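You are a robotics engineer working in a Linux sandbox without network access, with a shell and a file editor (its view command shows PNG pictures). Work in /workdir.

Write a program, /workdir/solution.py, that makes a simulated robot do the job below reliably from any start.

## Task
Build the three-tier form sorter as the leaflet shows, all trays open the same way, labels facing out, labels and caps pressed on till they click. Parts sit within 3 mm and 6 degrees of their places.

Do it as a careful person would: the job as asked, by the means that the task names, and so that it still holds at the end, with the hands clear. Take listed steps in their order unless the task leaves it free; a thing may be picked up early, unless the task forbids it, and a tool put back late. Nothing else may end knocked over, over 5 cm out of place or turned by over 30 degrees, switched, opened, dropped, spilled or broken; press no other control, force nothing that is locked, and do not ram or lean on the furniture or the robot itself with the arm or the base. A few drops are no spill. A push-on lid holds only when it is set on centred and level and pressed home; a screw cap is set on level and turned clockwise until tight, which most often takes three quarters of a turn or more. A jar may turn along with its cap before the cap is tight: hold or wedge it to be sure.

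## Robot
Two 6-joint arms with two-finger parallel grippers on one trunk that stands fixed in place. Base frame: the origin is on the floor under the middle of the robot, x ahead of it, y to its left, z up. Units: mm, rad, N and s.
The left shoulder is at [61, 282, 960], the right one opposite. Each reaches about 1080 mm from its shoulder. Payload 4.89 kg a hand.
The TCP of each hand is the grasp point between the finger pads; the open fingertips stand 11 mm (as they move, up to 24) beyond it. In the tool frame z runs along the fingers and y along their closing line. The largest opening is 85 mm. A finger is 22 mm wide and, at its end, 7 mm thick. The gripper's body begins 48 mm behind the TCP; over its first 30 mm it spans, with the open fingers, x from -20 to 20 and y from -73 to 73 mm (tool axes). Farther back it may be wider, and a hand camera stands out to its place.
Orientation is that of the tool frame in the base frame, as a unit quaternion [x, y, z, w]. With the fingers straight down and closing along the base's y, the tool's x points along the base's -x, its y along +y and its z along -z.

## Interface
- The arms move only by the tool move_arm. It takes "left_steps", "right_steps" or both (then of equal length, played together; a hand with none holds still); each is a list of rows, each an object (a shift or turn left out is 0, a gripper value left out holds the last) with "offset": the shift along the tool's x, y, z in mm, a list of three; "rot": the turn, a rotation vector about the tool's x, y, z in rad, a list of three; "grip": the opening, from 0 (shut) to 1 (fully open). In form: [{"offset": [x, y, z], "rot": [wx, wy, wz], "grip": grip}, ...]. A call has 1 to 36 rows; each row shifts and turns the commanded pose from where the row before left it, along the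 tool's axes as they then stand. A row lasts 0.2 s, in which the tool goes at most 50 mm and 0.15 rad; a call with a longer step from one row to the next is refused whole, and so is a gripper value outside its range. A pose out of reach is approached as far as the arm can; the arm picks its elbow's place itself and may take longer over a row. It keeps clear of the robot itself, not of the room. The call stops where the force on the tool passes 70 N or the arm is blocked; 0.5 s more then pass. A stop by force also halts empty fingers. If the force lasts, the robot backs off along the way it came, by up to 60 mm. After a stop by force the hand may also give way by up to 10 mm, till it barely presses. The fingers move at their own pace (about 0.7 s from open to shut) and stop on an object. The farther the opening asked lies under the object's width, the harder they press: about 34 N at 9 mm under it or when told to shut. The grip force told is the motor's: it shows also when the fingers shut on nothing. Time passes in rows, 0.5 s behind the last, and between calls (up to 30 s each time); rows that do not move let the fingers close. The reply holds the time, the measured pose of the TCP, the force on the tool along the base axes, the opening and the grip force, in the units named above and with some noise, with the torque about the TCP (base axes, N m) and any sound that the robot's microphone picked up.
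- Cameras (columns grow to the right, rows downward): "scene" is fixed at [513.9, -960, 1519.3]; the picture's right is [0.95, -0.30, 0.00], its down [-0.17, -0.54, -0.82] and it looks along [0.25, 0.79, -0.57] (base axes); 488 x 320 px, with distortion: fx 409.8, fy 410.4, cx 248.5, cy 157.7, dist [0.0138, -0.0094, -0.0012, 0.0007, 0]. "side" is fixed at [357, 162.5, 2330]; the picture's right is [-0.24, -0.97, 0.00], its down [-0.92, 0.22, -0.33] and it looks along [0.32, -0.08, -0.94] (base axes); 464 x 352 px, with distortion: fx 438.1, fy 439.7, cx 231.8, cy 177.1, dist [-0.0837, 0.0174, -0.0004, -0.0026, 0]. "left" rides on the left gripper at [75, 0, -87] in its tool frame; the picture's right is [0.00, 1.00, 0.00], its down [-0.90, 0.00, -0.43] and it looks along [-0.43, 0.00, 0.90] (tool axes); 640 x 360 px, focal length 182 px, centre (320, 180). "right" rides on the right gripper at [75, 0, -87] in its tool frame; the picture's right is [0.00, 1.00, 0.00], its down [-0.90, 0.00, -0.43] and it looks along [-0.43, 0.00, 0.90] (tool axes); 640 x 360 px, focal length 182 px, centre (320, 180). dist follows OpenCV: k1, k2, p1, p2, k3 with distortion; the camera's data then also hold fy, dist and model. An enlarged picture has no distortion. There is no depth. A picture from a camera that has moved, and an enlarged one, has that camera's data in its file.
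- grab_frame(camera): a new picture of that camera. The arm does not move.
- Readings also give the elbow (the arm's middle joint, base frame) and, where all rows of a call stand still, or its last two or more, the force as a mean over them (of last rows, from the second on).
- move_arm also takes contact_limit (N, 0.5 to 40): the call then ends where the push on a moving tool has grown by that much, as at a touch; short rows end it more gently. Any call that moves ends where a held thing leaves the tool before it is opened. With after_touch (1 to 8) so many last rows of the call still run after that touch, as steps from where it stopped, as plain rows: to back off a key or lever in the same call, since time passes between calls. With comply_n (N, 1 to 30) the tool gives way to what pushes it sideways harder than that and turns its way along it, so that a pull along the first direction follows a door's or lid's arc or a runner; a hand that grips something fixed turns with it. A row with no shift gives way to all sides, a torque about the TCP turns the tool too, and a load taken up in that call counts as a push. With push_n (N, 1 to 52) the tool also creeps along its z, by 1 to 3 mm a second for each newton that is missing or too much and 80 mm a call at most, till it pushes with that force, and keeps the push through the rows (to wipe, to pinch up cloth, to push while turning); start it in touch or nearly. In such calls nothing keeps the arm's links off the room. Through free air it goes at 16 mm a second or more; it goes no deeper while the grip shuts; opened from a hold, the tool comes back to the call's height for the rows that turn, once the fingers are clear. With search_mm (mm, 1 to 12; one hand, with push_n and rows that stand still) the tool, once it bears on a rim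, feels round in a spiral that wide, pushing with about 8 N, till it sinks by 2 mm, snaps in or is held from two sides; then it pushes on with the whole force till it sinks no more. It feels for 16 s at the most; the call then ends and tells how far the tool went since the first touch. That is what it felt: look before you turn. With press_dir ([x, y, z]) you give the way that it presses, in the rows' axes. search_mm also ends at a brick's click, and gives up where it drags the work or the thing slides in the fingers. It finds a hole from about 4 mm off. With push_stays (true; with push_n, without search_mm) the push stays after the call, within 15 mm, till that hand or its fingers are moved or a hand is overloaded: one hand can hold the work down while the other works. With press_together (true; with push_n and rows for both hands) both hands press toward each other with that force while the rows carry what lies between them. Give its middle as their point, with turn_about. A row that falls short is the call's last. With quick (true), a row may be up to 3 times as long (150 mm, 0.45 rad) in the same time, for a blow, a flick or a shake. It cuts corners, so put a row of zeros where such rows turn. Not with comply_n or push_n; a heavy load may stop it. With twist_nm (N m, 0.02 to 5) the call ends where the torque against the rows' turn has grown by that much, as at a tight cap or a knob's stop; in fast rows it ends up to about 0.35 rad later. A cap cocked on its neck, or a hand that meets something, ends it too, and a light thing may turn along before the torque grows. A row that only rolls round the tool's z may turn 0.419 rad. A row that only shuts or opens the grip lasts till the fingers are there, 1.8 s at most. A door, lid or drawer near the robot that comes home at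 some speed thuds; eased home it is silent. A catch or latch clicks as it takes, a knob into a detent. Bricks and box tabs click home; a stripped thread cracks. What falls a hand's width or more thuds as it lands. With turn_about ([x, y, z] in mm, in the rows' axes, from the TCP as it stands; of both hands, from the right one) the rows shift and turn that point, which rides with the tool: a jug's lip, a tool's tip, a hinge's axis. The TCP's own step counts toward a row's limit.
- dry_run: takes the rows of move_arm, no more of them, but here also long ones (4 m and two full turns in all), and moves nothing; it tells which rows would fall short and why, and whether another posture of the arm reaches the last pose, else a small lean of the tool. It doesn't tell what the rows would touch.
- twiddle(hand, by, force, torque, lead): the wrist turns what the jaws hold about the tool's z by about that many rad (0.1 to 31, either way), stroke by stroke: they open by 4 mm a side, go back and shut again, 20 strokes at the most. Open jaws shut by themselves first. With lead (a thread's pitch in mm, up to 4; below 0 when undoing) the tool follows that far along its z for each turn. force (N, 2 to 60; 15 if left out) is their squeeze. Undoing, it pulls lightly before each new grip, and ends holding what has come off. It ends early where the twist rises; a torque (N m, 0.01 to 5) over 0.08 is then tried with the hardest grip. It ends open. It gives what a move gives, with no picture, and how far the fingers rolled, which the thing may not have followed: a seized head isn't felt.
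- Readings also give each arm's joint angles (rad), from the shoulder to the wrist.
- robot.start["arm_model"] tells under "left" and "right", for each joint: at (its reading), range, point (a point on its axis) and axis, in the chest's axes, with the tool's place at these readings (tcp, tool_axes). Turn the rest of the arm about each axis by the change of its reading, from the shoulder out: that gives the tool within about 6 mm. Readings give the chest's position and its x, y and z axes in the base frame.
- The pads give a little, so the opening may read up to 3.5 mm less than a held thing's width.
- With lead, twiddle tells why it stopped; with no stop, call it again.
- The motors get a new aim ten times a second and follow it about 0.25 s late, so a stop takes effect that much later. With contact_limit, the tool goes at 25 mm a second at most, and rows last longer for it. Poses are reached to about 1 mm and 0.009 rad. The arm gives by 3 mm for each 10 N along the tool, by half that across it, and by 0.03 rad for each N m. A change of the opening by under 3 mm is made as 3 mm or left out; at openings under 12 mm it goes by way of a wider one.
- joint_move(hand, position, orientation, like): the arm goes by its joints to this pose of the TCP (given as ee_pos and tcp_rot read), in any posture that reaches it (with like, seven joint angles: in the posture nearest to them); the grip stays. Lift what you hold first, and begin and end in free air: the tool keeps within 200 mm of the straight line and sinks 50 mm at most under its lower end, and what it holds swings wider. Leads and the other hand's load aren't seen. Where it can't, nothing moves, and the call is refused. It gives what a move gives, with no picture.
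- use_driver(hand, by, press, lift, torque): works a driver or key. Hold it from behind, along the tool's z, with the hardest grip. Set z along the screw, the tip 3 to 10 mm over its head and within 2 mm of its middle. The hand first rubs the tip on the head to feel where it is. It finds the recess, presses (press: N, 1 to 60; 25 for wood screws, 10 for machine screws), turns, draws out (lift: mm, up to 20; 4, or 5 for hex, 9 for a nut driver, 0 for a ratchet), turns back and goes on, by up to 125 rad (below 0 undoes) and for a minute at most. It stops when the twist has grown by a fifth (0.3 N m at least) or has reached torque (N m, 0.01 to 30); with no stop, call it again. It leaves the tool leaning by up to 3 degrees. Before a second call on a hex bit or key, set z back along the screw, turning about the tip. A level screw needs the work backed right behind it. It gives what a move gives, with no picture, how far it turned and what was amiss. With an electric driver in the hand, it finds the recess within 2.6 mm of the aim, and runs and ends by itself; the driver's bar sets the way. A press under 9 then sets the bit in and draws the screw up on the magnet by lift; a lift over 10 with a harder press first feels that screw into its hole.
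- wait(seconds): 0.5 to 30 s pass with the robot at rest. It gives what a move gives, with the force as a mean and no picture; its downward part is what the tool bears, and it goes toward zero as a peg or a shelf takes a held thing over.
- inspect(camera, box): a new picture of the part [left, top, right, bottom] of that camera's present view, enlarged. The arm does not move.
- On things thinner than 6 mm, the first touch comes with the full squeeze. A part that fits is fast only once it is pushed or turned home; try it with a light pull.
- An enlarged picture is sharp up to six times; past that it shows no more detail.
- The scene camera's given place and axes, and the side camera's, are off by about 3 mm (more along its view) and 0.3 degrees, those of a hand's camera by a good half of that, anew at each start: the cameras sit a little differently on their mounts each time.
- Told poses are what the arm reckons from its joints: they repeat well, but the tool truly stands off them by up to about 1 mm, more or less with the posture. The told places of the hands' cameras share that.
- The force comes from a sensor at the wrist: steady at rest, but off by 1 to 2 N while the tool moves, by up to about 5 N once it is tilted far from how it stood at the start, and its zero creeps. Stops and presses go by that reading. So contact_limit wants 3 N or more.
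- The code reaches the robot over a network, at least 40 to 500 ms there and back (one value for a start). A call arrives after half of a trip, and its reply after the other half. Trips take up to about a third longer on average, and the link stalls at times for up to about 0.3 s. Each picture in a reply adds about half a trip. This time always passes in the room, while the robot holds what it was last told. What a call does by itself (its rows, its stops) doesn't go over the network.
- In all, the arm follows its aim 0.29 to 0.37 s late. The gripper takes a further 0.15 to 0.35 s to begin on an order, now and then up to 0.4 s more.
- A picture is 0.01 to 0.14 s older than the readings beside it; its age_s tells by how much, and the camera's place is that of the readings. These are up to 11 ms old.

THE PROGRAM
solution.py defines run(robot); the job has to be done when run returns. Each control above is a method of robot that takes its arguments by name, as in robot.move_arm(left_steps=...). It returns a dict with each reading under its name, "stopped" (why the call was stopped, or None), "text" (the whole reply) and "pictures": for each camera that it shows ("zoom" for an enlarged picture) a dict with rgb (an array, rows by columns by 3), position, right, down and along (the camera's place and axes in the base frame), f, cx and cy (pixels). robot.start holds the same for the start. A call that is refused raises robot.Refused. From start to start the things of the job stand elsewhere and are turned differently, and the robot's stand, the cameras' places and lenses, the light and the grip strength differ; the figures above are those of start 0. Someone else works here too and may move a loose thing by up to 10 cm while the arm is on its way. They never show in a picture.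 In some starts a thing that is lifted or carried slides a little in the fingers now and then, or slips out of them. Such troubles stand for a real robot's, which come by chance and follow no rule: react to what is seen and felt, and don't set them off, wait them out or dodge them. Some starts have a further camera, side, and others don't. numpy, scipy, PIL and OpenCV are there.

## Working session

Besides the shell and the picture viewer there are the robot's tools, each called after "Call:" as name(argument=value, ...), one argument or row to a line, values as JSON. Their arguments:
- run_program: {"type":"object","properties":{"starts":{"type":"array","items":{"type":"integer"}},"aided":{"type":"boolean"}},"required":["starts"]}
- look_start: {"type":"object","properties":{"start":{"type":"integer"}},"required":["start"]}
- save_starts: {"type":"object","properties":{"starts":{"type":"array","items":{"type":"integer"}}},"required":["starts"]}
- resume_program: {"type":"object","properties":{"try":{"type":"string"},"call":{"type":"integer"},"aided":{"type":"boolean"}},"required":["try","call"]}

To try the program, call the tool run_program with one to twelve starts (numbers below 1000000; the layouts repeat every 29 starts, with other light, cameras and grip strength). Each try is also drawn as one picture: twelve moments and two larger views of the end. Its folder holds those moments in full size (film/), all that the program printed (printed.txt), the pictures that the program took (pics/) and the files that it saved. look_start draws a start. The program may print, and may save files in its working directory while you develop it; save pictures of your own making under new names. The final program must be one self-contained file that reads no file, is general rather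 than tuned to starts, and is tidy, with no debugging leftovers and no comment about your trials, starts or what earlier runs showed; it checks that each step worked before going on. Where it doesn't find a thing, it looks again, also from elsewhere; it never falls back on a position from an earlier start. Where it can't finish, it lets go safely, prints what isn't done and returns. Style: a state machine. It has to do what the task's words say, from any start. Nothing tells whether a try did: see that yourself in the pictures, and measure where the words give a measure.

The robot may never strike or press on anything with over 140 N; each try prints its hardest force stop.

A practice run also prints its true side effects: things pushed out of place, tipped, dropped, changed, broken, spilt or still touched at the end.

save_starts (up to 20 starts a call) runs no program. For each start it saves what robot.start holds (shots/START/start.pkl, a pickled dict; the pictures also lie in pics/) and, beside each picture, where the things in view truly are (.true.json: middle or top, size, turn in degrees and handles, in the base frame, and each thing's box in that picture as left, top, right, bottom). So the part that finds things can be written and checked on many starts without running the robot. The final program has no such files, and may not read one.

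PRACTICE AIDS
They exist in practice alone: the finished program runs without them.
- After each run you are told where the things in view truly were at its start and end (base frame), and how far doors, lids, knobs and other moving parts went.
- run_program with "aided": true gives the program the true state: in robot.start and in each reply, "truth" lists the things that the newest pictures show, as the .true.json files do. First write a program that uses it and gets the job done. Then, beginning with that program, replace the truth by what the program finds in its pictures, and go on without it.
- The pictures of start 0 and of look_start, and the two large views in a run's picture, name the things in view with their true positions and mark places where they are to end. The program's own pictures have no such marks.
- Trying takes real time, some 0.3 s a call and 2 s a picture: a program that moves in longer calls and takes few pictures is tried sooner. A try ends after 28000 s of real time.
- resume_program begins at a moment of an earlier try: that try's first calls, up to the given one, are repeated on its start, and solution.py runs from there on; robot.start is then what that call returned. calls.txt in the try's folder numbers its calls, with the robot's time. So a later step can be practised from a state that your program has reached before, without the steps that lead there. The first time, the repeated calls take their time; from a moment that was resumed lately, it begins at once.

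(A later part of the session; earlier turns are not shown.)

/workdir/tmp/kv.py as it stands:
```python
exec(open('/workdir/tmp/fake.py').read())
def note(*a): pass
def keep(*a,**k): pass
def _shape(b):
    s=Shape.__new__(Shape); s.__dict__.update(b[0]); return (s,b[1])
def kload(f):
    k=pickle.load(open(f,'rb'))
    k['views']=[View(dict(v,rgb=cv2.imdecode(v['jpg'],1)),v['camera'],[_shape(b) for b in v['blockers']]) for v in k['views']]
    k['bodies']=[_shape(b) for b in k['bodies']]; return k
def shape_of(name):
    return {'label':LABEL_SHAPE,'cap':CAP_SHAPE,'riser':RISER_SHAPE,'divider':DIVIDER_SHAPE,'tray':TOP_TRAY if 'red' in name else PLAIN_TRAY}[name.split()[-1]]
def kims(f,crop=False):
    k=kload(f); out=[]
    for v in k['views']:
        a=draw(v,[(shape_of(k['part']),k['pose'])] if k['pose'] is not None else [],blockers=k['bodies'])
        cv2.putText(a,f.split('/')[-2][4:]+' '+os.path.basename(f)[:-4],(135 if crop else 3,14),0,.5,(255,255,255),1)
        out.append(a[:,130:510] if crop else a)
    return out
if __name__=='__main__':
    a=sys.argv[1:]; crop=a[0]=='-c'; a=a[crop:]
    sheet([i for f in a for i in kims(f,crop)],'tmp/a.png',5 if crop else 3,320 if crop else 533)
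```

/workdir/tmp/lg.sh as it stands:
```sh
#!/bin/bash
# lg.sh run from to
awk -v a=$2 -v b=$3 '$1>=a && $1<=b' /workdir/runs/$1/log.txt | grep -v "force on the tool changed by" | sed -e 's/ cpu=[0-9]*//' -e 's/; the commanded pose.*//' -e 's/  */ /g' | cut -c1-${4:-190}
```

Call:
run_program(
  starts=[131,132,134,135,136,137,140,142,143,145,147,148],
)

```text
start 131: the program ran to its end; ended at 1244 s after 623 calls; force stops 0; side effects: none; picture: runs/044_start131/film.png
truly, at the start (base frame, mm): blue form tray middle [863.0, 35.0, 758.0], turned 90.0 degrees; riser middle [665.0, 404.0, 784.0], turned -87.0 degrees; riser middle [706.0, -365.0, 784.0], turned -87.0 degrees; riser middle [711.0, 406.0, 784.0], turned -87.0 degrees; riser middle [894.0, 416.0, 784.0], turned -87.0 degrees; green form tray middle [825.0, 271.0, 766.0], turned 96.0 degrees; riser middle [752.0, -363.0, 784.0], turned -87.0 degrees; riser middle [757.0, 408.0, 784.0], turned -87.0 degrees; riser middle [936.0, -353.0, 784.0], turned -87.0 degrees; riser middle [798.0, -360.0, 784.0], turned -87.0 degrees; red form tray middle [813.0, -209.0, 766.0], turned -87.0 degrees; divider middle [824.0, -409.0, 768.0], turned 3.0 degrees; blue label clip middle [1004.0, 297.0, 746.0], turned 162.0 degrees; green label clip middle [669.0, 466.0, 754.0], turned -164.0 degrees; red label clip middle [850.0, 485.0, 754.0], turned 143.0 degrees; corner cap middle [932.0, 448.0, 752.0], turned 10.0 degrees
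truly, at the end (base frame, mm): blue form tray middle [864.0, 35.0, 758.0], turned 90.0 degrees; riser middle [954.0, 125.0, 872.0], turned 49.0 degrees; riser middle [954.0, -56.0, 872.0], turned 169.0 degrees; riser middle [775.0, 126.0, 872.0], turned -149.0 degrees; riser middle [954.0, 125.0, 796.0], turned 170.0 degrees; green form tray middle [864.0, 35.0, 834.0], turned 90.0 degrees; riser middle [773.0, -56.0, 796.0], turned 70.0 degrees; riser middle [774.0, 126.0, 796.0], turned -149.0 degrees; riser middle [953.0, -56.0, 796.0], turned -91.0 degrees; riser middle [774.0, -56.0, 872.0], turned 30.0 degrees; red form tray middle [865.0, 35.0, 910.0], turned 90.0 degrees; divider middle [795.0, 34.0, 916.0], turned 90.0 degrees; blue label clip middle [979.0, 34.0, 766.0], turned 90.0 degrees; green label clip middle [979.0, 35.0, 842.0], turned 90.0 degrees; red label clip middle [979.0, 35.0, 918.0], turned 90.0 degrees; corner cap middle [954.0, 126.0, 931.0], turned 130.0 degrees
Done: blue label
Done: rear left riser on the blue tray
Done: rear right riser on the blue tray
Done: front left riser on the blue tray
Done: front right riser on the blue tray
Done: green tray
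Done: green label
Done: rear left riser on the green tray
Done: rear right riser on the green tray
Done: front left riser on the green tray
Done: front right riser on the green tray
Done: red tray
Done: divider
Done: red label
Done: rear left cap on the red tray
Done: rear right cap on the red tray
Done: front left cap on the red tray
Done: front right cap on the red tray
The sorter is built.

start 132: the program ran to its end; ended at 1214 s after 600 calls; force stops 0; side effects: none; picture: runs/044_start132/film.png
truly, at the start (base frame, mm): blue form tray middle [851.0, -68.0, 758.0], turned -95.0 degrees; riser middle [719.0, 340.0, 784.0], turned -93.0 degrees; riser middle [675.0, -428.0, 784.0], turned -96.0 degrees; riser middle [765.0, 337.0, 784.0], turned -93.0 degrees; riser middle [949.0, 326.0, 784.0], turned -93.0 degrees; green form tray middle [825.0, 183.0, 766.0], turned -93.0 degrees; riser middle [721.0, -433.0, 784.0], turned -96.0 degrees; riser middle [811.0, 334.0, 784.0], turned -93.0 degrees; riser middle [904.0, -453.0, 784.0], turned -96.0 degrees; riser middle [767.0, -438.0, 784.0], turned -96.0 degrees; red form tray middle [805.0, -291.0, 766.0], turned -96.0 degrees; divider middle [784.0, -490.0, 768.0], turned -6.0 degrees; blue label clip middle [1039.0, 225.0, 746.0], turned 38.0 degrees; green label clip middle [723.0, 398.0, 754.0], turned 112.0 degrees; red label clip middle [868.0, 379.0, 754.0], turned -91.0 degrees; corner cap middle [981.0, 277.0, 749.0], turned -47.0 degrees
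truly, at the end (base frame, mm): blue form tray middle [853.0, -68.0, 758.0], turned -95.0 degrees; riser middle [771.0, 30.0, 872.0], turned 145.0 degrees; riser middle [757.0, -151.0, 872.0], turned 5.0 degrees; riser middle [771.0, 30.0, 796.0], turned 105.0 degrees; riser middle [950.0, 16.0, 796.0], turned 145.0 degrees; green form tray middle [853.0, -67.0, 834.0], turned -95.0 degrees; riser middle [936.0, -165.0, 872.0], turned 145.0 degrees; riser middle [950.0, 16.0, 872.0], turned 166.0 degrees; riser middle [936.0, -166.0, 796.0], turned -74.0 degrees; riser middle [757.0, -151.0, 796.0], turned -34.0 degrees; red form tray middle [853.0, -68.0, 910.0], turned -95.0 degrees; divider middle [923.0, -73.0, 916.0], turned -95.0 degrees; blue label clip middle [738.0, -59.0, 766.0], turned -95.0 degrees; green label clip middle [739.0, -58.0, 842.0], turned -95.0 degrees; red label clip middle [739.0, -59.0, 918.0], turned -95.0 degrees; corner cap middle [771.0, 30.0, 931.0], turned 103.0 degrees
Done: blue label
Done: rear left riser on the blue tray
Done: rear right riser on the blue tray
Done: front left riser on the blue tray
Done: front right riser on the blue tray
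Done: green tray
Done: green label
Done: rear left riser on the green tray
Done: rear right riser on the green tray
Done: front left riser on the green tray
Done: front right riser on the green tray
Done: red tray
Done: divider
Done: red label
Done: rear left cap on the red tray
Done: rear right cap on the red tray
Done: front left cap on the red tray
Done: front right cap on the red tray
The sorter is built.

start 134: the program ran to its end; ended at 1009 s after 564 calls; force stops 0; side effects: none; picture: runs/044_start134/film.png
truly, at the start (base frame, mm): blue form tray middle [834.0, 15.0, 758.0], turned -90.0 degrees; riser middle [697.0, 399.0, 784.0], turned -90.0 degrees; riser middle [696.0, -377.0, 784.0], turned -88.0 degrees; riser middle [743.0, 399.0, 784.0], turned -90.0 degrees; riser middle [927.0, 400.0, 784.0], turned -90.0 degrees; green form tray middle [812.0, 250.0, 766.0], turned -90.0 degrees; riser middle [742.0, -375.0, 784.0], turned -88.0 degrees; riser middle [789.0, 400.0, 784.0], turned -90.0 degrees; riser middle [926.0, -368.0, 784.0], turned -88.0 degrees; riser middle [788.0, -374.0, 784.0], turned -88.0 degrees; red form tray middle [804.0, -223.0, 766.0], turned -88.0 degrees; divider middle [813.0, -423.0, 768.0], turned 2.0 degrees; blue label clip middle [1012.0, 334.0, 746.0], turned 9.0 degrees; green label clip middle [722.0, 449.0, 758.0], turned 0.0 degrees; red label clip middle [662.0, 477.0, 750.0], turned 91.0 degrees; corner cap middle [988.0, 237.0, 749.0], turned -176.0 degrees
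truly, at the end (base frame, mm): blue form tray middle [833.0, 15.0, 758.0], turned -89.0 degrees; riser middle [744.0, 105.0, 872.0], turned 150.0 degrees; riser middle [746.0, -77.0, 872.0], turned 10.0 degrees; riser middle [743.0, 105.0, 796.0], turned 110.0 degrees; riser middle [923.0, 106.0, 796.0], turned 150.0 degrees; green form tray middle [834.0, 14.0, 834.0], turned -90.0 degrees; riser middle [745.0, -77.0, 796.0], turned -30.0 degrees; riser middle [924.0, 106.0, 872.0], turned 70.0 degrees; riser middle [925.0, -76.0, 796.0], turned -70.0 degrees; riser middle [925.0, -76.0, 872.0], turned 131.0 degrees; red form tray middle [835.0, 14.0, 910.0], turned -89.0 degrees; divider middle [905.0, 14.0, 916.0], turned 91.0 degrees; blue label clip middle [719.0, 14.0, 766.0], turned -90.0 degrees; green label clip middle [719.0, 13.0, 842.0], turned -90.0 degrees; red label clip middle [720.0, 13.0, 918.0], turned -90.0 degrees; corner cap middle [746.0, -78.0, 931.0], turned -28.0 degrees
Done: blue label
Done: rear left riser on the blue tray
Done: rear right riser on the blue tray
Done: front left riser on the blue tray
Done: front right riser on the blue tray
Done: green tray
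Done: green label
Done: rear left riser on the green tray
Done: rear right riser on the green tray
Done: front left riser on the green tray
Done: front right riser on the green tray
Done: red tray
Done: divider
Done: red label
Done: rear left cap on the red tray
Done: rear right cap on the red tray
Done: front left cap on the red tray
Done: front right cap on the red tray
The sorter is built.

start 135: the program ran to its end; ended at 1004 s after 519 calls; force stops 0; side effects: none; picture: runs/044_start135/film.png
truly, at the start (base frame, mm): blue form tray middle [795.0, 63.0, 758.0], turned -85.0 degrees; riser middle [706.0, 450.0, 784.0], turned -91.0 degrees; riser middle [691.0, -333.0, 784.0], turned -90.0 degrees; riser middle [752.0, 449.0, 784.0], turned -91.0 degrees; riser middle [936.0, 446.0, 784.0], turned -91.0 degrees; green form tray middle [818.0, 298.0, 766.0], turned -91.0 degrees; riser middle [737.0, -333.0, 784.0], turned -90.0 degrees; riser middle [798.0, 448.0, 784.0], turned -91.0 degrees; riser middle [921.0, -335.0, 784.0], turned -90.0 degrees; riser middle [783.0, -334.0, 784.0], turned -90.0 degrees; red form tray middle [806.0, -184.0, 766.0], turned -90.0 degrees; divider middle [805.0, -384.0, 768.0], turned 0.0 degrees; blue label clip middle [912.0, 496.0, 758.0], turned -1.0 degrees; green label clip middle [679.0, 534.0, 752.0], turned 124.0 degrees; red label clip middle [843.0, 499.0, 754.0], turned 98.0 degrees; corner cap middle [1000.0, 460.0, 749.0], turned 34.0 degrees
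truly, at the end (base frame, mm): blue form tray middle [797.0, 63.0, 758.0], turned -85.0 degrees; riser middle [699.0, 146.0, 796.0], turned -143.0 degrees; riser middle [716.0, -35.0, 872.0], turned 35.0 degrees; riser middle [700.0, 145.0, 872.0], turned 175.0 degrees; riser middle [879.0, 161.0, 796.0], turned -45.0 degrees; green form tray middle [797.0, 63.0, 834.0], turned -85.0 degrees; riser middle [715.0, -35.0, 796.0], turned -26.0 degrees; riser middle [880.0, 162.0, 872.0], turned -5.0 degrees; riser middle [894.0, -20.0, 796.0], turned -65.0 degrees; riser middle [895.0, -20.0, 872.0], turned 135.0 degrees; red form tray middle [798.0, 63.0, 910.0], turned -85.0 degrees; divider middle [867.0, 68.0, 916.0], turned 95.0 degrees; blue label clip middle [682.0, 53.0, 766.0], turned -85.0 degrees; green label clip middle [683.0, 53.0, 842.0], turned -85.0 degrees; red label clip middle [683.0, 53.0, 918.0], turned -85.0 degrees; corner cap middle [880.0, 161.0, 931.0], turned 112.0 degrees
Done: blue label
Done: rear left riser on the blue tray
Done: rear right riser on the blue tray
Done: front left riser on the blue tray
Done: front right riser on the blue tray
Done: green tray
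Done: green label
Done: rear left riser on the green tray
Done: rear right riser on the green tray
Done: front left riser on the green tray
Done: front right riser on the green tray
Done: red tray
Done: divider
Done: red label
Done: rear left cap on the red tray
Done: rear right cap on the red tray
Done: front left cap on the red tray
Done: front right cap on the red tray
The sorter is built.

start 136: the program ran to its end; ended at 1046 s after 573 calls; force stops 0; side effects: none; picture: runs/044_start136/film.png
truly, at the start (base frame, mm): blue form tray middle [820.0, 11.0, 758.0], turned -95.0 degrees; riser middle [664.0, 410.0, 784.0], turned -92.0 degrees; riser middle [696.0, -386.0, 784.0], turned -86.0 degrees; riser middle [710.0, 408.0, 784.0], turned -92.0 degrees; riser middle [894.0, 400.0, 784.0], turned -92.0 degrees; green form tray middle [772.0, 255.0, 766.0], turned -92.0 degrees; riser middle [742.0, -383.0, 784.0], turned -86.0 degrees; riser middle [756.0, 406.0, 784.0], turned -92.0 degrees; riser middle [925.0, -370.0, 784.0], turned -86.0 degrees; riser middle [788.0, -380.0, 784.0], turned -86.0 degrees; red form tray middle [800.0, -229.0, 766.0], turned -86.0 degrees; divider middle [814.0, -428.0, 768.0], turned 4.0 degrees; blue label clip middle [981.0, 462.0, 746.0], turned -160.0 degrees; green label clip middle [700.0, 476.0, 754.0], turned 120.0 degrees; red label clip middle [781.0, 455.0, 758.0], turned -2.0 degrees; corner cap middle [967.0, 233.0, 749.0], turned -113.0 degrees
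truly, at the end (base frame, mm): blue form tray middle [821.0, 10.0, 758.0], turned -95.0 degrees; riser middle [740.0, 108.0, 872.0], turned 166.0 degrees; riser middle [724.0, -73.0, 872.0], turned 6.0 degrees; riser middle [920.0, 93.0, 872.0], turned 66.0 degrees; riser middle [919.0, 93.0, 796.0], turned 147.0 degrees; green form tray middle [821.0, 10.0, 834.0], turned -95.0 degrees; riser middle [724.0, -73.0, 796.0], turned -39.0 degrees; riser middle [739.0, 108.0, 796.0], turned -135.0 degrees; riser middle [903.0, -88.0, 796.0], turned -71.0 degrees; riser middle [903.0, -89.0, 872.0], turned 164.0 degrees; red form tray middle [822.0, 10.0, 910.0], turned -95.0 degrees; divider middle [892.0, 3.0, 916.0], turned -95.0 degrees; blue label clip middle [706.0, 20.0, 766.0], turned -95.0 degrees; green label clip middle [707.0, 20.0, 842.0], turned -95.0 degrees; red label clip middle [708.0, 20.0, 918.0], turned -95.0 degrees; corner cap middle [724.0, -73.0, 931.0], turned -135.0 degrees
Setback: the blue label is not where it was
Done: blue label
Done: rear left riser on the blue tray
Done: rear right riser on the blue tray
Done: front left riser on the blue tray
Done: front right riser on the blue tray
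Done: green tray
Done: green label
Done: rear left riser on the green tray
Done: rear right riser on the green tray
Done: front left riser on the green tray
Done: front right riser on the green tray
Done: red tray
Done: divider
Done: red label
Done: rear left cap on the red tray
Done: rear right cap on the red tray
Done: front left cap on the red tray
Done: front right cap on the red tray
The sorter is built.

start 137: the program ran to its end; ended at 2573 s after 1151 calls; force stops 0; side effects: none; picture: runs/044_start137/film.png
truly, at the start (base frame, mm): blue form tray middle [854.0, -9.0, 758.0], turned -93.0 degrees; riser middle [750.0, 375.0, 784.0], turned -93.0 degrees; riser middle [707.0, -394.0, 784.0], turned -93.0 degrees; riser middle [796.0, 372.0, 784.0], turned -93.0 degrees; riser middle [980.0, 362.0, 784.0], turned -93.0 degrees; green form tray middle [856.0, 218.0, 766.0], turned -93.0 degrees; riser middle [753.0, -397.0, 784.0], turned -93.0 degrees; riser middle [842.0, 369.0, 784.0], turned -93.0 degrees; riser middle [936.0, -407.0, 784.0], turned -93.0 degrees; riser middle [798.0, -399.0, 784.0], turned -93.0 degrees; red form tray middle [830.0, -251.0, 766.0], turned -93.0 degrees; divider middle [819.0, -451.0, 768.0], turned -3.0 degrees; blue label clip middle [957.0, 413.0, 758.0], turned -3.0 degrees; green label clip middle [733.0, 449.0, 754.0], turned -114.0 degrees; red label clip middle [793.0, 432.0, 754.0], turned 162.0 degrees; corner cap middle [1039.0, 253.0, 749.0], turned -157.0 degrees
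truly, at the end (base frame, mm): blue form tray middle [854.0, -9.0, 758.0], turned -94.0 degrees; riser middle [771.0, 87.0, 796.0], turned -153.0 degrees; riser middle [760.0, -95.0, 872.0], turned 67.0 degrees; riser middle [771.0, 87.0, 872.0], turned 167.0 degrees; riser middle [950.0, 76.0, 796.0], turned -74.0 degrees; green form tray middle [855.0, -9.0, 834.0], turned -93.0 degrees; riser middle [760.0, -95.0, 796.0], turned 67.0 degrees; riser middle [950.0, 76.0, 872.0], turned 105.0 degrees; riser middle [939.0, -105.0, 796.0], turned -71.0 degrees; riser middle [939.0, -105.0, 872.0], turned 127.0 degrees; red form tray middle [855.0, -9.0, 910.0], turned -93.0 degrees; divider middle [925.0, -11.0, 916.0], turned 87.0 degrees; blue label clip middle [740.0, -2.0, 766.0], turned -94.0 degrees; green label clip middle [740.0, -2.0, 842.0], turned -93.0 degrees; red label clip middle [741.0, -2.0, 918.0], turned -93.0 degrees; corner cap middle [1129.0, 246.0, 749.0], turned 165.0 degrees
Done: blue label
Setback: the left arm fell short: stopped in row 23 (left hand): the held thing left the tool; the commanded pose is now the measured one
The riser has slipped out of the left hand
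Done: rear left riser on the blue tray
Done: rear right riser on the blue tray
Done: front left riser on the blue tray
Done: front right riser on the blue tray
Done: green tray
Setback: the left arm fell short: stopped in row 33 (left hand): the held thing left the tool; the commanded pose is now the measured one
The green label has slipped out of the left hand
Setback: the left arm fell short: stopped in row 18 (left hand): the held thing left the tool; the commanded pose is now the measured one
The green label has slipped out of the left hand
Done: green label
Done: rear left riser on the green tray
Done: rear right riser on the green tray
Done: front left riser on the green tray
Done: front right riser on the green tray
Done: red tray
Done: divider
Setback: the left arm fell short: stopped in row 8 (left hand): the held thing left the tool; the commanded pose is now the measured one
The red label has slipped out of the left hand
Done: red label
Done: rear left cap on the red tray
Done: rear right cap on the red tray
Done: front left cap on the red tray
Setback: no way is found to take the front right cap on the red tray
Setback: no way is found to take the front right cap on the red tray
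Setback: no way is found to take the front right cap on the red tray
Setback: no way is found to take the front right cap on the red tray
Setback: no way is found to take the front right cap on the red tray
Setback: no way is found to take the front right cap on the red tray
Setback: no way is found to take the front right cap on the red tray
Setback: no way is found to take the front right cap on the red tray
Setback: no way is found to take the front right cap on the red tray
Setback: no way is found to take the front right cap on the red tray
Setback: no way is found to take the front right cap on the red tray
Setback: no way is found to take the front right cap on the red tray
Setback: no way is found to take the front right cap on the red tray
Not done: front right cap on the red tray

start 140: the program ran to its end; ended at 1187 s after 623 calls; force stops 0; side effects: none; picture: runs/044_start140/film.png
truly, at the start (base frame, mm): blue form tray middle [821.0, 57.0, 758.0], turned -87.0 degrees; riser middle [696.0, 431.0, 784.0], turned -88.0 degrees; riser middle [721.0, -339.0, 784.0], turned -88.0 degrees; riser middle [742.0, 433.0, 784.0], turned -88.0 degrees; riser middle [926.0, 438.0, 784.0], turned -88.0 degrees; green form tray middle [816.0, 285.0, 766.0], turned -88.0 degrees; riser middle [767.0, -337.0, 784.0], turned -88.0 degrees; riser middle [788.0, 434.0, 784.0], turned -88.0 degrees; riser middle [950.0, -331.0, 784.0], turned -88.0 degrees; riser middle [812.0, -336.0, 784.0], turned -88.0 degrees; red form tray middle [830.0, -185.0, 766.0], turned -88.0 degrees; divider middle [837.0, -385.0, 768.0], turned 2.0 degrees; blue label clip middle [1105.0, 427.0, 746.0], turned 91.0 degrees; green label clip middle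 [829.0, 504.0, 754.0], turned 99.0 degrees; red label clip middle [893.0, 522.0, 751.0], turned -167.0 degrees; corner cap middle [966.0, 430.0, 749.0], turned -148.0 degrees
truly, at the end (base frame, mm): blue form tray middle [821.0, 57.0, 758.0], turned -87.0 degrees; riser middle [728.0, 143.0, 872.0], turned 173.0 degrees; riser middle [737.0, -39.0, 796.0], turned -28.0 degrees; riser middle [728.0, 143.0, 796.0], turned -146.0 degrees; riser middle [907.0, 152.0, 796.0], turned -168.0 degrees; green form tray middle [822.0, 57.0, 834.0], turned -87.0 degrees; riser middle [737.0, -39.0, 872.0], turned 13.0 degrees; riser middle [908.0, 152.0, 872.0], turned 32.0 degrees; riser middle [916.0, -30.0, 796.0], turned -87.0 degrees; riser middle [916.0, -30.0, 872.0], turned 133.0 degrees; red form tray middle [822.0, 56.0, 910.0], turned -87.0 degrees; divider middle [892.0, 60.0, 916.0], turned 93.0 degrees; blue label clip middle [707.0, 51.0, 766.0], turned -87.0 degrees; green label clip middle [707.0, 51.0, 842.0], turned -87.0 degrees; red label clip middle [707.0, 51.0, 918.0], turned -87.0 degrees; corner cap middle [908.0, 151.0, 931.0], turned 116.0 degrees
Done: blue label
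Done: rear left riser on the blue tray
Done: rear right riser on the blue tray
Done: front left riser on the blue tray
Done: front right riser on the blue tray
Done: green tray
Done: green label
Done: rear left riser on the green tray
Done: rear right riser on the green tray
Done: front left riser on the green tray
Done: front right riser on the green tray
Done: red tray
Setback: the divider does not go home
Done: divider
Done: red label
Done: rear left cap on the red tray
Done: rear right cap on the red tray
Done: front left cap on the red tray
Done: front right cap on the red tray
The sorter is built.

start 142: the program ran to its end; ended at 957 s after 497 calls; force stops 0; side effects: none; picture: runs/044_start142/film.png
truly, at the start (base frame, mm): blue form tray middle [829.0, 58.0, 758.0], turned -92.0 degrees; riser middle [725.0, 450.0, 784.0], turned -88.0 degrees; riser middle [738.0, -337.0, 784.0], turned -86.0 degrees; riser middle [771.0, 451.0, 784.0], turned -88.0 degrees; riser middle [955.0, 456.0, 784.0], turned -88.0 degrees; green form tray middle [844.0, 303.0, 766.0], turned -88.0 degrees; riser middle [784.0, -333.0, 784.0], turned -86.0 degrees; riser middle [817.0, 452.0, 784.0], turned -88.0 degrees; riser middle [967.0, -319.0, 784.0], turned -86.0 degrees; riser middle [829.0, -330.0, 784.0], turned -86.0 degrees; red form tray middle [841.0, -179.0, 766.0], turned -86.0 degrees; divider middle [856.0, -378.0, 768.0], turned 4.0 degrees; blue label clip middle [929.0, 505.0, 758.0], turned 2.0 degrees; green label clip middle [730.0, 516.0, 754.0], turned 110.0 degrees; red label clip middle [855.0, 531.0, 754.0], turned -120.0 degrees; corner cap middle [863.0, 453.0, 767.0], turned -178.0 degrees
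truly, at the end (base frame, mm): blue form tray middle [829.0, 58.0, 758.0], turned -92.0 degrees; riser middle [742.0, 151.0, 796.0], turned -128.0 degrees; riser middle [736.0, -30.0, 796.0], turned -36.0 degrees; riser middle [742.0, 151.0, 872.0], turned -171.0 degrees; riser middle [922.0, 145.0, 796.0], turned 148.0 degrees; green form tray middle [829.0, 58.0, 834.0], turned -92.0 degrees; riser middle [736.0, -30.0, 872.0], turned -12.0 degrees; riser middle [922.0, 146.0, 872.0], turned 48.0 degrees; riser middle [916.0, -36.0, 796.0], turned -71.0 degrees; riser middle [916.0, -36.0, 872.0], turned 148.0 degrees; red form tray middle [829.0, 58.0, 910.0], turned -92.0 degrees; divider middle [900.0, 55.0, 916.0], turned 88.0 degrees; blue label clip middle [714.0, 61.0, 766.0], turned -92.0 degrees; green label clip middle [714.0, 61.0, 842.0], turned -92.0 degrees; red label clip middle [715.0, 62.0, 918.0], turned -92.0 degrees; corner cap middle [743.0, 152.0, 931.0], turned -141.0 degrees
Done: blue label
Done: rear left riser on the blue tray
Done: rear right riser on the blue tray
Done: front left riser on the blue tray
Done: front right riser on the blue tray
Done: green tray
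Done: green label
Done: rear left riser on the green tray
Done: rear right riser on the green tray
Done: front left riser on the green tray
Done: front right riser on the green tray
Done: red tray
Done: divider
Done: red label
Done: rear left cap on the red tray
Done: rear right cap on the red tray
Done: front left cap on the red tray
Done: front right cap on the red tray
The sorter is built.

start 143: the program ran to its end; ended at 983 s after 550 calls; force stops 0; side effects: none; picture: runs/044_start143/film.png
truly, at the start (base frame, mm): blue form tray middle [800.0, -13.0, 758.0], turned -95.0 degrees; riser middle [694.0, 389.0, 784.0], turned -93.0 degrees; riser middle [645.0, -390.0, 784.0], turned -93.0 degrees; riser middle [740.0, 387.0, 784.0], turned -93.0 degrees; riser middle [923.0, 378.0, 784.0], turned -93.0 degrees; green form tray middle [801.0, 234.0, 766.0], turned -93.0 degrees; riser middle [691.0, -392.0, 784.0], turned -93.0 degrees; riser middle [786.0, 385.0, 784.0], turned -93.0 degrees; riser middle [875.0, -401.0, 784.0], turned -93.0 degrees; riser middle [737.0, -394.0, 784.0], turned -93.0 degrees; red form tray middle [767.0, -245.0, 766.0], turned -93.0 degrees; divider middle [758.0, -445.0, 768.0], turned -3.0 degrees; blue label clip middle [1038.0, 295.0, 746.0], turned 26.0 degrees; green label clip middle [737.0, 459.0, 754.0], turned 83.0 degrees; red label clip middle [874.0, 462.0, 752.0], turned -171.0 degrees; corner cap middle [868.0, 336.0, 757.0], turned -120.0 degrees
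truly, at the end (base frame, mm): blue form tray middle [800.0, -13.0, 758.0], turned -95.0 degrees; riser middle [719.0, 85.0, 796.0], turned 105.0 degrees; riser middle [704.0, -97.0, 872.0], turned 5.0 degrees; riser middle [719.0, 85.0, 872.0], turned 124.0 degrees; riser middle [898.0, 70.0, 796.0], turned 146.0 degrees; green form tray middle [801.0, -13.0, 834.0], turned -95.0 degrees; riser middle [703.0, -96.0, 796.0], turned -36.0 degrees; riser middle [898.0, 70.0, 872.0], turned 25.0 degrees; riser middle [882.0, -112.0, 796.0], turned -135.0 degrees; riser middle [883.0, -112.0, 872.0], turned 5.0 degrees; red form tray middle [801.0, -14.0, 910.0], turned -95.0 degrees; divider middle [871.0, -20.0, 916.0], turned -95.0 degrees; blue label clip middle [686.0, -3.0, 766.0], turned -95.0 degrees; green label clip middle [686.0, -4.0, 842.0], turned -95.0 degrees; red label clip middle [687.0, -4.0, 918.0], turned -95.0 degrees; corner cap middle [899.0, 70.0, 931.0], turned -35.0 degrees
Done: blue label
Done: rear left riser on the blue tray
Done: rear right riser on the blue tray
Done: front left riser on the blue tray
Done: front right riser on the blue tray
Done: green tray
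Done: green label
Done: rear left riser on the green tray
Done: rear right riser on the green tray
Done: front left riser on the green tray
Done: front right riser on the green tray
Done: red tray
Done: divider
Done: red label
Done: rear left cap on the red tray
Done: rear right cap on the red tray
Done: front left cap on the red tray
Done: front right cap on the red tray
The sorter is built.

start 145: the program ran to its end; ended at 998 s after 533 calls; force stops 0; side effects: none; picture: runs/044_start145/film.png
truly, at the start (base frame, mm): blue form tray middle [830.0, 50.0, 758.0], turned -96.0 degrees; riser middle [713.0, 444.0, 784.0], turned -93.0 degrees; riser middle [672.0, -347.0, 784.0], turned -88.0 degrees; riser middle [759.0, 442.0, 784.0], turned -93.0 degrees; riser middle [943.0, 432.0, 784.0], turned -93.0 degrees; green form tray middle [819.0, 288.0, 766.0], turned -93.0 degrees; riser middle [718.0, -345.0, 784.0], turned -88.0 degrees; riser middle [805.0, 439.0, 784.0], turned -93.0 degrees; riser middle [902.0, -338.0, 784.0], turned -88.0 degrees; riser middle [764.0, -343.0, 784.0], turned -88.0 degrees; red form tray middle [782.0, -193.0, 766.0], turned -88.0 degrees; divider middle [789.0, -393.0, 768.0], turned 2.0 degrees; blue label clip middle [1090.0, 369.0, 746.0], turned -132.0 degrees; green label clip middle [927.0, 522.0, 750.0], turned -173.0 degrees; red label clip middle [856.0, 514.0, 754.0], turned -67.0 degrees; corner cap middle [851.0, 437.0, 767.0], turned 177.0 degrees
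truly, at the end (base frame, mm): blue form tray middle [831.0, 50.0, 758.0], turned -97.0 degrees; riser middle [753.0, 150.0, 872.0], turned 163.0 degrees; riser middle [731.0, -30.0, 872.0], turned 3.0 degrees; riser middle [752.0, 151.0, 796.0], turned 123.0 degrees; riser middle [931.0, 130.0, 796.0], turned 164.0 degrees; green form tray middle [831.0, 50.0, 834.0], turned -97.0 degrees; riser middle [731.0, -30.0, 796.0], turned -37.0 degrees; riser middle [931.0, 129.0, 872.0], turned 43.0 degrees; riser middle [910.0, -51.0, 796.0], turned -76.0 degrees; riser middle [910.0, -51.0, 872.0], turned 143.0 degrees; red form tray middle [831.0, 49.0, 910.0], turned -97.0 degrees; divider middle [900.0, 41.0, 916.0], turned 83.0 degrees; blue label clip middle [717.0, 63.0, 766.0], turned -97.0 degrees; green label clip middle [717.0, 63.0, 842.0], turned -97.0 degrees; red label clip middle [717.0, 63.0, 918.0], turned -97.0 degrees; corner cap middle [931.0, 129.0, 931.0], turned 73.0 degrees
Done: blue label
Done: rear left riser on the blue tray
Done: rear right riser on the blue tray
Done: front left riser on the blue tray
Done: front right riser on the blue tray
Done: green tray
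Done: green label
Done: rear left riser on the green tray
Done: rear right riser on the green tray
Done: front left riser on the green tray
Done: front right riser on the green tray
Done: red tray
Done: divider
Done: red label
Done: rear left cap on the red tray
Done: rear right cap on the red tray
Done: front left cap on the red tray
Done: front right cap on the red tray
The sorter is built.

start 147: the program ran to its end; ended at 1245 s after 619 calls; force stops 0; side effects: none; picture: runs/044_start147/film.png
truly, at the start (base frame, mm): blue form tray middle [774.0, -15.0, 758.0], turned -90.0 degrees; riser middle [689.0, 371.0, 784.0], turned -93.0 degrees; riser middle [670.0, -410.0, 784.0], turned -92.0 degrees; riser middle [735.0, 369.0, 784.0], turned -93.0 degrees; riser middle [918.0, 360.0, 784.0], turned -93.0 degrees; green form tray middle [797.0, 216.0, 766.0], turned -93.0 degrees; riser middle [716.0, -411.0, 784.0], turned -92.0 degrees; riser middle [780.0, 367.0, 784.0], turned -93.0 degrees; riser middle [900.0, -417.0, 784.0], turned -92.0 degrees; riser middle [762.0, -413.0, 784.0], turned -92.0 degrees; red form tray middle [790.0, -264.0, 766.0], turned -92.0 degrees; divider middle [783.0, -464.0, 768.0], turned -2.0 degrees; blue label clip middle [1084.0, 218.0, 746.0], turned 33.0 degrees; green label clip middle [916.0, 443.0, 752.0], turned -146.0 degrees; red label clip middle [769.0, 433.0, 754.0], turned 141.0 degrees; corner cap middle [973.0, 201.0, 749.0], turned 92.0 degrees
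truly, at the end (base frame, mm): blue form tray middle [776.0, -14.0, 758.0], turned -90.0 degrees; riser middle [687.0, 76.0, 796.0], turned -150.0 degrees; riser middle [687.0, -106.0, 796.0], turned -51.0 degrees; riser middle [687.0, 75.0, 872.0], turned -170.0 degrees; riser middle [866.0, 77.0, 796.0], turned -149.0 degrees; green form tray middle [777.0, -15.0, 834.0], turned -90.0 degrees; riser middle [688.0, -106.0, 872.0], turned -30.0 degrees; riser middle [866.0, 77.0, 872.0], turned 50.0 degrees; riser middle [867.0, -105.0, 796.0], turned 158.0 degrees; riser middle [868.0, -105.0, 872.0], turned -30.0 degrees; red form tray middle [777.0, -15.0, 910.0], turned -90.0 degrees; divider middle [848.0, -14.0, 916.0], turned 90.0 degrees; blue label clip middle [662.0, -15.0, 766.0], turned -90.0 degrees; green label clip middle [662.0, -15.0, 842.0], turned -90.0 degrees; red label clip middle [662.0, -16.0, 918.0], turned -89.0 degrees; corner cap middle [688.0, -107.0, 931.0], turned -115.0 degrees
Done: blue label
Done: rear left riser on the blue tray
Done: rear right riser on the blue tray
Done: front left riser on the blue tray
Done: front right riser on the blue tray
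Done: green tray
Done: green label
Done: rear left riser on the green tray
Done: rear right riser on the green tray
Done: front left riser on the green tray
Done: front right riser on the green tray
Done: red tray
Done: divider
Setback: the left arm fell short: stopped in row 8 (left hand): the held thing left the tool; the commanded pose is now the measured one
The red label has slipped out of the left hand
Done: red label
Done: rear left cap on the red tray
Done: rear right cap on the red tray
Done: front left cap on the red tray
Done: front right cap on the red tray
The sorter is built.

start 148: the program ran to its end; ended at 1043 s after 565 calls; force stops 0; side effects: none; picture: runs/044_start148/film.png
truly, at the start (base frame, mm): blue form tray middle [857.0, 70.0, 758.0], turned -94.0 degrees; riser middle [729.0, 453.0, 784.0], turned -90.0 degrees; riser middle [718.0, -311.0, 784.0], turned -93.0 degrees; riser middle [775.0, 452.0, 784.0], turned -90.0 degrees; riser middle [959.0, 452.0, 784.0], turned -90.0 degrees; green form tray middle [843.0, 302.0, 766.0], turned -90.0 degrees; riser middle [764.0, -314.0, 784.0], turned -93.0 degrees; riser middle [821.0, 452.0, 784.0], turned -90.0 degrees; riser middle [947.0, -325.0, 784.0], turned -93.0 degrees; riser middle [810.0, -317.0, 784.0], turned -93.0 degrees; red form tray middle [841.0, -168.0, 766.0], turned -93.0 degrees; divider middle [830.0, -368.0, 768.0], turned -3.0 degrees; blue label clip middle [1060.0, 425.0, 746.0], turned -20.0 degrees; green label clip middle [760.0, 537.0, 752.0], turned 68.0 degrees; red label clip middle [959.0, 515.0, 754.0], turned -89.0 degrees; corner cap middle [924.0, 491.0, 757.0], turned -146.0 degrees
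truly, at the end (base frame, mm): blue form tray middle [857.0, 70.0, 758.0], turned -94.0 degrees; riser middle [776.0, 167.0, 872.0], turned -174.0 degrees; riser middle [762.0, -14.0, 872.0], turned -14.0 degrees; riser middle [775.0, 167.0, 796.0], turned -134.0 degrees; riser middle [954.0, 153.0, 796.0], turned 166.0 degrees; green form tray middle [858.0, 70.0, 834.0], turned -94.0 degrees; riser middle [761.0, -14.0, 796.0], turned -34.0 degrees; riser middle [955.0, 153.0, 872.0], turned 46.0 degrees; riser middle [940.0, -28.0, 796.0], turned -115.0 degrees; riser middle [941.0, -28.0, 872.0], turned -175.0 degrees; red form tray middle [858.0, 69.0, 910.0], turned -94.0 degrees; divider middle [928.0, 65.0, 916.0], turned 86.0 degrees; blue label clip middle [743.0, 78.0, 766.0], turned -94.0 degrees; green label clip middle [743.0, 78.0, 842.0], turned -94.0 degrees; red label clip middle [744.0, 78.0, 918.0], turned -94.0 degrees; corner cap middle [955.0, 153.0, 931.0], turned 104.0 degrees
Done: blue label
Done: rear left riser on the blue tray
Done: rear right riser on the blue tray
Done: front left riser on the blue tray
Done: front right riser on the blue tray
Done: green tray
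Done: green label
Done: rear left riser on the green tray
Done: rear right riser on the green tray
Done: front left riser on the green tray
Done: front right riser on the green tray
Done: red tray
Setback: the divider does not go in
Done: divider
Done: red label
Done: rear left cap on the red tray
Done: rear right cap on the red tray
Done: front left cap on the red tray
Done: front right cap on the red tray
The sorter is built.
```

```bash
cd /workdir; cp old/final_035.py solution.py; grep -n "recognised cap\|SETBACK\|drag \|shove \| move .*cap\|sighting cap [3-9]" runs/044_start137/log.txt | cut -d: -f2- | cut -c1-165 | head -48
```

```text
  30 sighting cap 5 [894.8 -379.8 756.4]
  30 sighting cap 3 [1036.0 381.5 748.2]
  66 SETBACK the left arm fell short: stopped in row 23 (left hand): the held thing left the tool; the commanded pose is now the measured one 
  85 sighting cap 3 [1129.2 245.4 748.6]
 208 SETBACK the left arm fell short: stopped in row 33 (left hand): the held thing left the tool; the commanded pose is now the measured one 
 234 SETBACK the left arm fell short: stopped in row 18 (left hand): the held thing left the tool; the commanded pose is now the measured one 
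 420 SETBACK the left arm fell short: stopped in row 8 (left hand): the held thing left the tool; the commanded pose is now the measured one 
 498 recognised cap <1037.7 379.6 749.0 x[ 0. -0. -1.] z[ 0.92 -0.4   0.  ]> 2.46 0.45 True False
 498 move rear left cap on the red tray left 2.69 18.00 False <1036.5 379.1 770.5 x[-0.87 -0.32 -0.38] z[ 0.36  0.13 -0.92]> None
 514 recognised cap <777.9 289.0 757.0 x[ 0. -0. -1.] z[ 0.78 -0.62  0.  ]> 2.44 0.30 True False
 514 move rear left cap on the red tray left 1.93 18.00 False <777.1 289.6 777.4 x[ 0.78 -0.62  0.  ] z[ 0. -0. -1.]> <778.2 266.4 757.0 x[-0.  0. -1.] z[-0.84  0.55
 532 recognised cap <777.7 266.2 757.0 x[ 0. -0. -1.] z[-0.83  0.55 -0.  ]> 2.59 0.50 True False
 532 move rear left cap on the red tray left 4.00 18.00 True <764.3 275.1 772.6 x[ 0.46 -0.31  0.83] z[ 0.69 -0.46 -0.56]> <950.2 78.0 935.0 x[ 1.   -0.06  0.  ] z[0
 556 move rear right cap on the red tray right 2.84 18.00 True <846.4 -403.7 794.2 x[-0.42  0.82  0.38] z[-0.17  0.34 -0.92]> <940.0 -104.0 935.0 x[ 1.   -0.05  0.  
 589 recognised cap <1128.6 242.8 749.0 x[-0. -0. -1.] z[-0.24 -0.97  0.  ]> 2.55 0.51 True False
 589 == drag t=1065 cpu=188
 589 drag left <1109.4 253.2 779.2 x[-0.26 -0.97  0.  ] z[ 0.69 -0.19 -0.7 ]> [-0.9 0.4 0.0]
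 599 recognised cap <1128.3 242.9 749.0 x[-0. -0. -1.] z[-0.23 -0.97  0.  ]> 2.55 0.50 False False
 599 == drag t=1103 cpu=213
 599 drag left <1109.1 253.3 779.2 x[-0.26 -0.97  0.  ] z[ 0.69 -0.19 -0.7 ]> [-0.9 0.4 0.0]
 609 recognised cap <1127.4 243.2 749.0 x[ 0.  0. -1.] z[-0.24 -0.97 -0.  ]> 2.50 0.35 False False
 609 == drag t=1141 cpu=239
 609 drag left <1108.2 253.6 779.2 x[-0.26 -0.97  0.  ] z[ 0.69 -0.19 -0.7 ]> [-0.9 0.4 0.0]
 619 recognised cap <1127.3 243.1 749.0 x[ 0.  0. -1.] z[-0.24 -0.97 -0.  ]> 2.51 0.41 False False
 619 == drag t=1179 cpu=264
 619 drag left <1108.2 253.5 779.2 x[-0.26 -0.97  0.  ] z[ 0.69 -0.19 -0.7 ]> [-0.9 0.4 0.0]
 629 recognised cap <1127.1 243.0 749.0 x[ 0.  0. -1.] z[-0.24 -0.97 -0.  ]> 2.50 0.49 False False
 629 == drag t=1217 cpu=289
 629 drag left <1107.9 253.3 779.2 x[-0.26 -0.97  0.  ] z[ 0.69 -0.19 -0.7 ]> [-0.9 0.4 0.0]
 640 recognised cap <1127.3 243.2 749.0 x[ 0.  0. -1.] z[-0.24 -0.97 -0.  ]> 2.55 0.56 True False
 640 == drag t=1258 cpu=314
 640 drag left <1108.2 253.6 779.2 x[-0.26 -0.97  0.  ] z[ 0.69 -0.19 -0.7 ]> [-0.9 0.4 0.0]
 650 recognised cap <1126.9 243.0 749.0 x[ 0.  0. -1.] z[-0.27 -0.96 -0.  ]> 2.44 0.33 False False
 657 recognised cap <891.9 -380.1 757.0 x[ 0.  0. -1.] z[-0.41 -0.91 -0.  ]> 2.53 0.32 False False
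 657 move front left cap on the red tray right 3.03 18.00 False <895.2 -372.8 777.4 x[-0.41 -0.91 -0.  ] z[ 0.  0. -1.]> <747.5 -282.7 757.0 x[-0.  0. -1.] z[-0.84  
 675 recognised cap <747.4 -281.9 757.0 x[-0.  0. -1.] z[-0.84  0.55  0.  ]> 2.54 0.39 False False
 675 move front left cap on the red tray right 4.63 18.00 True <732.8 -272.3 772.2 x[ 0.32 -0.21  0.92] z[ 0.77 -0.51 -0.38]> <770.4 87.3 935.0 x[ 1.   -0.06  0.  ] 
 699 == drag t=1440 cpu=395
 699 drag left <1107.9 253.3 779.2 x[0.26 0.97 0.  ] z[ 0.69 -0.19 -0.7 ]> [-0.9 0.4 0.0]
 711 recognised cap <1125.7 242.9 749.0 x[ 0.  0. -1.] z[-0.22 -0.98 -0.  ]> 2.37 0.56 True False
 711 == drag t=1483 cpu=418
 711 drag left <1110.2 251.7 779.2 x[0.26 0.97 0.  ] z[ 0.69 -0.19 -0.7 ]> [-0.9 0.4 0.0]
 722 recognised cap <1126.8 242.9 749.0 x[ 0.  0. -1.] z[-0.25 -0.97 -0.  ]> 2.57 0.60 True False
 722 == drag t=1523 cpu=442
 722 drag left <1107.6 253.2 779.2 x[0.26 0.97 0.  ] z[ 0.69 -0.19 -0.7 ]> [-0.9 0.4 0.0]
 732 recognised cap <1126.6 243.1 749.0 x[ 0.  0. -1.] z[-0.26 -0.97 -0.  ]> 2.52 0.42 True False
 732 == drag t=1561 cpu=467
 732 drag left <1107.5 253.4 779.2 x[0.26 0.97 0.  ] z[ 0.69 -0.19 -0.7 ]> [-0.9 0.4 0.0]
```

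```bash
cd /workdir && tmp/lg.sh 044_start137 28 100 150 | grep -v "stock\|== \|at home\|shoved"| head -50; sed -n '589,600p' runs/044_start137/calls.txt | tr '\n' ';'; R=runs/044_start137; ls $R/k00[3-9]*; python3 tmp/kv.py $R/k0589_examine.pkl $R/k0599_examine.pkl
```

```text
 30 sighting blue label 6 [954.5 417.1 756.1]
 30 sighting green label 5 [731.3 451.7 750.1]
 30 sighting red label 6 [794.0 434.8 755.2]
 30 sighting cap 5 [894.8 -379.8 756.4]
 30 sighting cap 3 [1036.0 381.5 748.2]
 30 sighting cap 1 [823.8 -92.3 765.0]
 30 sighting cap 1 [985.5 446.9 748.9]
 30 sighting cap 1 [1037.7 253.4 748.2]
 36 recognised blue label <957.0 414.0 757.8 x[ 0.05 1. -0. ] z[-0. 0. 1.]> 2.50 2.50 True False
 36 plan blue label 2.70 0.19 2.90 1.65
 36 move blue label left 2.70 57.60 True <957.2 418.1 778.1 x[-0.05 -0.98 -0.2 ] z[ 0.01 0.19 -0.98]> <739.3 -1.2 766.0 x[ 1. -0.05 -0. ] z[ 0. -0. 1.
 38 refit blue label [0.1 0.2 -0.3] [0.0 0.0 -0.004] 0.93 74 1.00
 41 gripped False [-0.8 0.1 -0.8] [0.001 -0.002 0.002] 58.00 [-2.3 -1.0 3.4]
 44 in hand blue label [0.2 0.0 -0.4] [-0.003 0.006 0.005] 0.93 0.93 95
 47 refit blue tray [0.1 -0.6 -0.3] [0.0 -0.0 -0.002] 0.91 358 1.00
 47 in hand blue label [0.2 0.0 -0.3] [-0.003 0.01 0.004] 0.91 0.91 95
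 48 over [-0.3 0.1 12.8] [0.003 -0.001 0.0] [-1.4 0.1 0.7]
 49 down True [0.5 0.3 0.9] [0.003 -0.001 0.0] [-1.8 -0.3 1.6]
 52 refit blue label [0.8 0.8 0.4] [0.004 0.037 -0.002] 0.81 99 1.00
 55 touch left True [0.1 -0.4 0.8] [-0.5 -0.2 1.0]
 56 pushed 18 [0.5 -0.7 0.5] [-4.4 1.7 17.5] False None
 57 reply {'heard': 'snap'}
 57 pushed 30 [0.2 -0.5 -0.4] [-7.8 4.1 29.5] True None
 59 plan riser 1.00 0.24 1.24 0.84
 59 move rear left riser on the blue tray left 1.00 14.00 True <977.4 361.3 802.7 x[0.77 0.58 0.26] z[ 0.21 0.16 -0.97]> <949.4 78.7 796.0 x[ 1. -0.05
 61 refit riser [-0.4 -0.6 -0.0] [-0.001 -0.0 0.0] 0.72 96 1.00
 64 gripped False [-0.1 -0.3 0.2] [-0.003 0.001 0.003] 14.00 [-0.8 -0.5 0.6]
 66 reply {'stopped': 'stopped in row 23 (left hand): the held thing left the tool
 66 SETBACK the left arm fell short: stopped in row 23 (left hand): the held thing left the tool
 73 refit blue tray [-0.5 0.8 -0.2] [0.0 0.0 0.002] 0.74 913 1.00
 73 refit green tray [0.1 0.4 -0.0] [0.0 0.0 0.002] 0.76 1170 1.00
 73 refit red tray [-1.1 0.0 -0.2] [-0.0 0.0 -0.001] 0.82 1144 1.00
 79 by edges 2.39 [1057.3 259.7 749.8] 2.36 [1057.4 259.8 746.4] 1.77 [1055.7 260.0 763.2]
 85 recognised riser <1055.4 257.8 747.0 x[ 0. -0. -1.] z[-0.72 0.69 -0. ]> 2.39 2.39 False False
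 85 sighting cap 3 [1129.2 245.4 748.6]
 85 plan riser 4.32 1.43 5.75 2.68
 85 fishing riser 4.08 6.46 5.58 7.32
 85 move rear left riser on the blue tray left 4.32 14.00 True <1042.2 270.4 770.0 x[-0.63 0.6 -0.5 ] z[ 0.36 -0.34 -0.87]> <948.7 79.7 796.0 x[ 1. -0
 87 refit riser [0.0 -0.4 -0.1] [0.0 0.0 -0.003] 0.64 119 1.00
 90 gripped False [0.1 -0.5 -0.4] [0.005 0.002 -0.006] 13.50 [-2.1 1.2 1.3]
 93 in hand riser [-0.058 -0.07 0.009] [-0.003 -0.003 -0.004] 0.78 0.78 109
 96 refit blue tray [0.2 -1.5 -0.9] [-0.001 0.0 -0.002] 0.80 463 1.00
 96 in hand riser [0.0 -0.1 0.4] [-0.002 0.009 -0.003] 0.71 0.71 107
 97 over [0.3 -0.3 17.3] [-0.001 -0.0 0.002] [-3.3 1.0 0.7]
 98 down True [0.1 -0.7 1.0] [-0.001 -0.001 0.001] [-3.1 1.4 2.2]
589 1065.3 s inspect;590 1093.1 s move_arm;591 1094.0 s move_arm;592 1096.1 s move_arm;593 1097.5 s move_arm;594 1099.6 s move_arm;595 1099.6 s inspect;596 1101.8 s move_arm;597 1101.8 s inspect;598 1103.3 s move_arm;599 1103.4 s inspect;600 1130.7 s move_arm;runs/044_start137/k0030_survey.pkl
runs/044_start137/k0036_examine.pkl
runs/044_start137/k0038_refit.pkl
runs/044_start137/k0044_hand.pkl
runs/044_start137/k0047_hand.pkl
runs/044_start137/k0047_refit.pkl
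runs/044_start137/k0052_refit.pkl
runs/044_start137/k0061_refit.pkl
runs/044_start137/k0073_refit.pkl
runs/044_start137/k0079_search.pkl
runs/044_start137/k0085_examine.pkl
runs/044_start137/k0087_refit.pkl
runs/044_start137/k0093_hand.pkl
runs/044_start137/k0096_hand.pkl
runs/044_start137/k0096_refit.pkl
```

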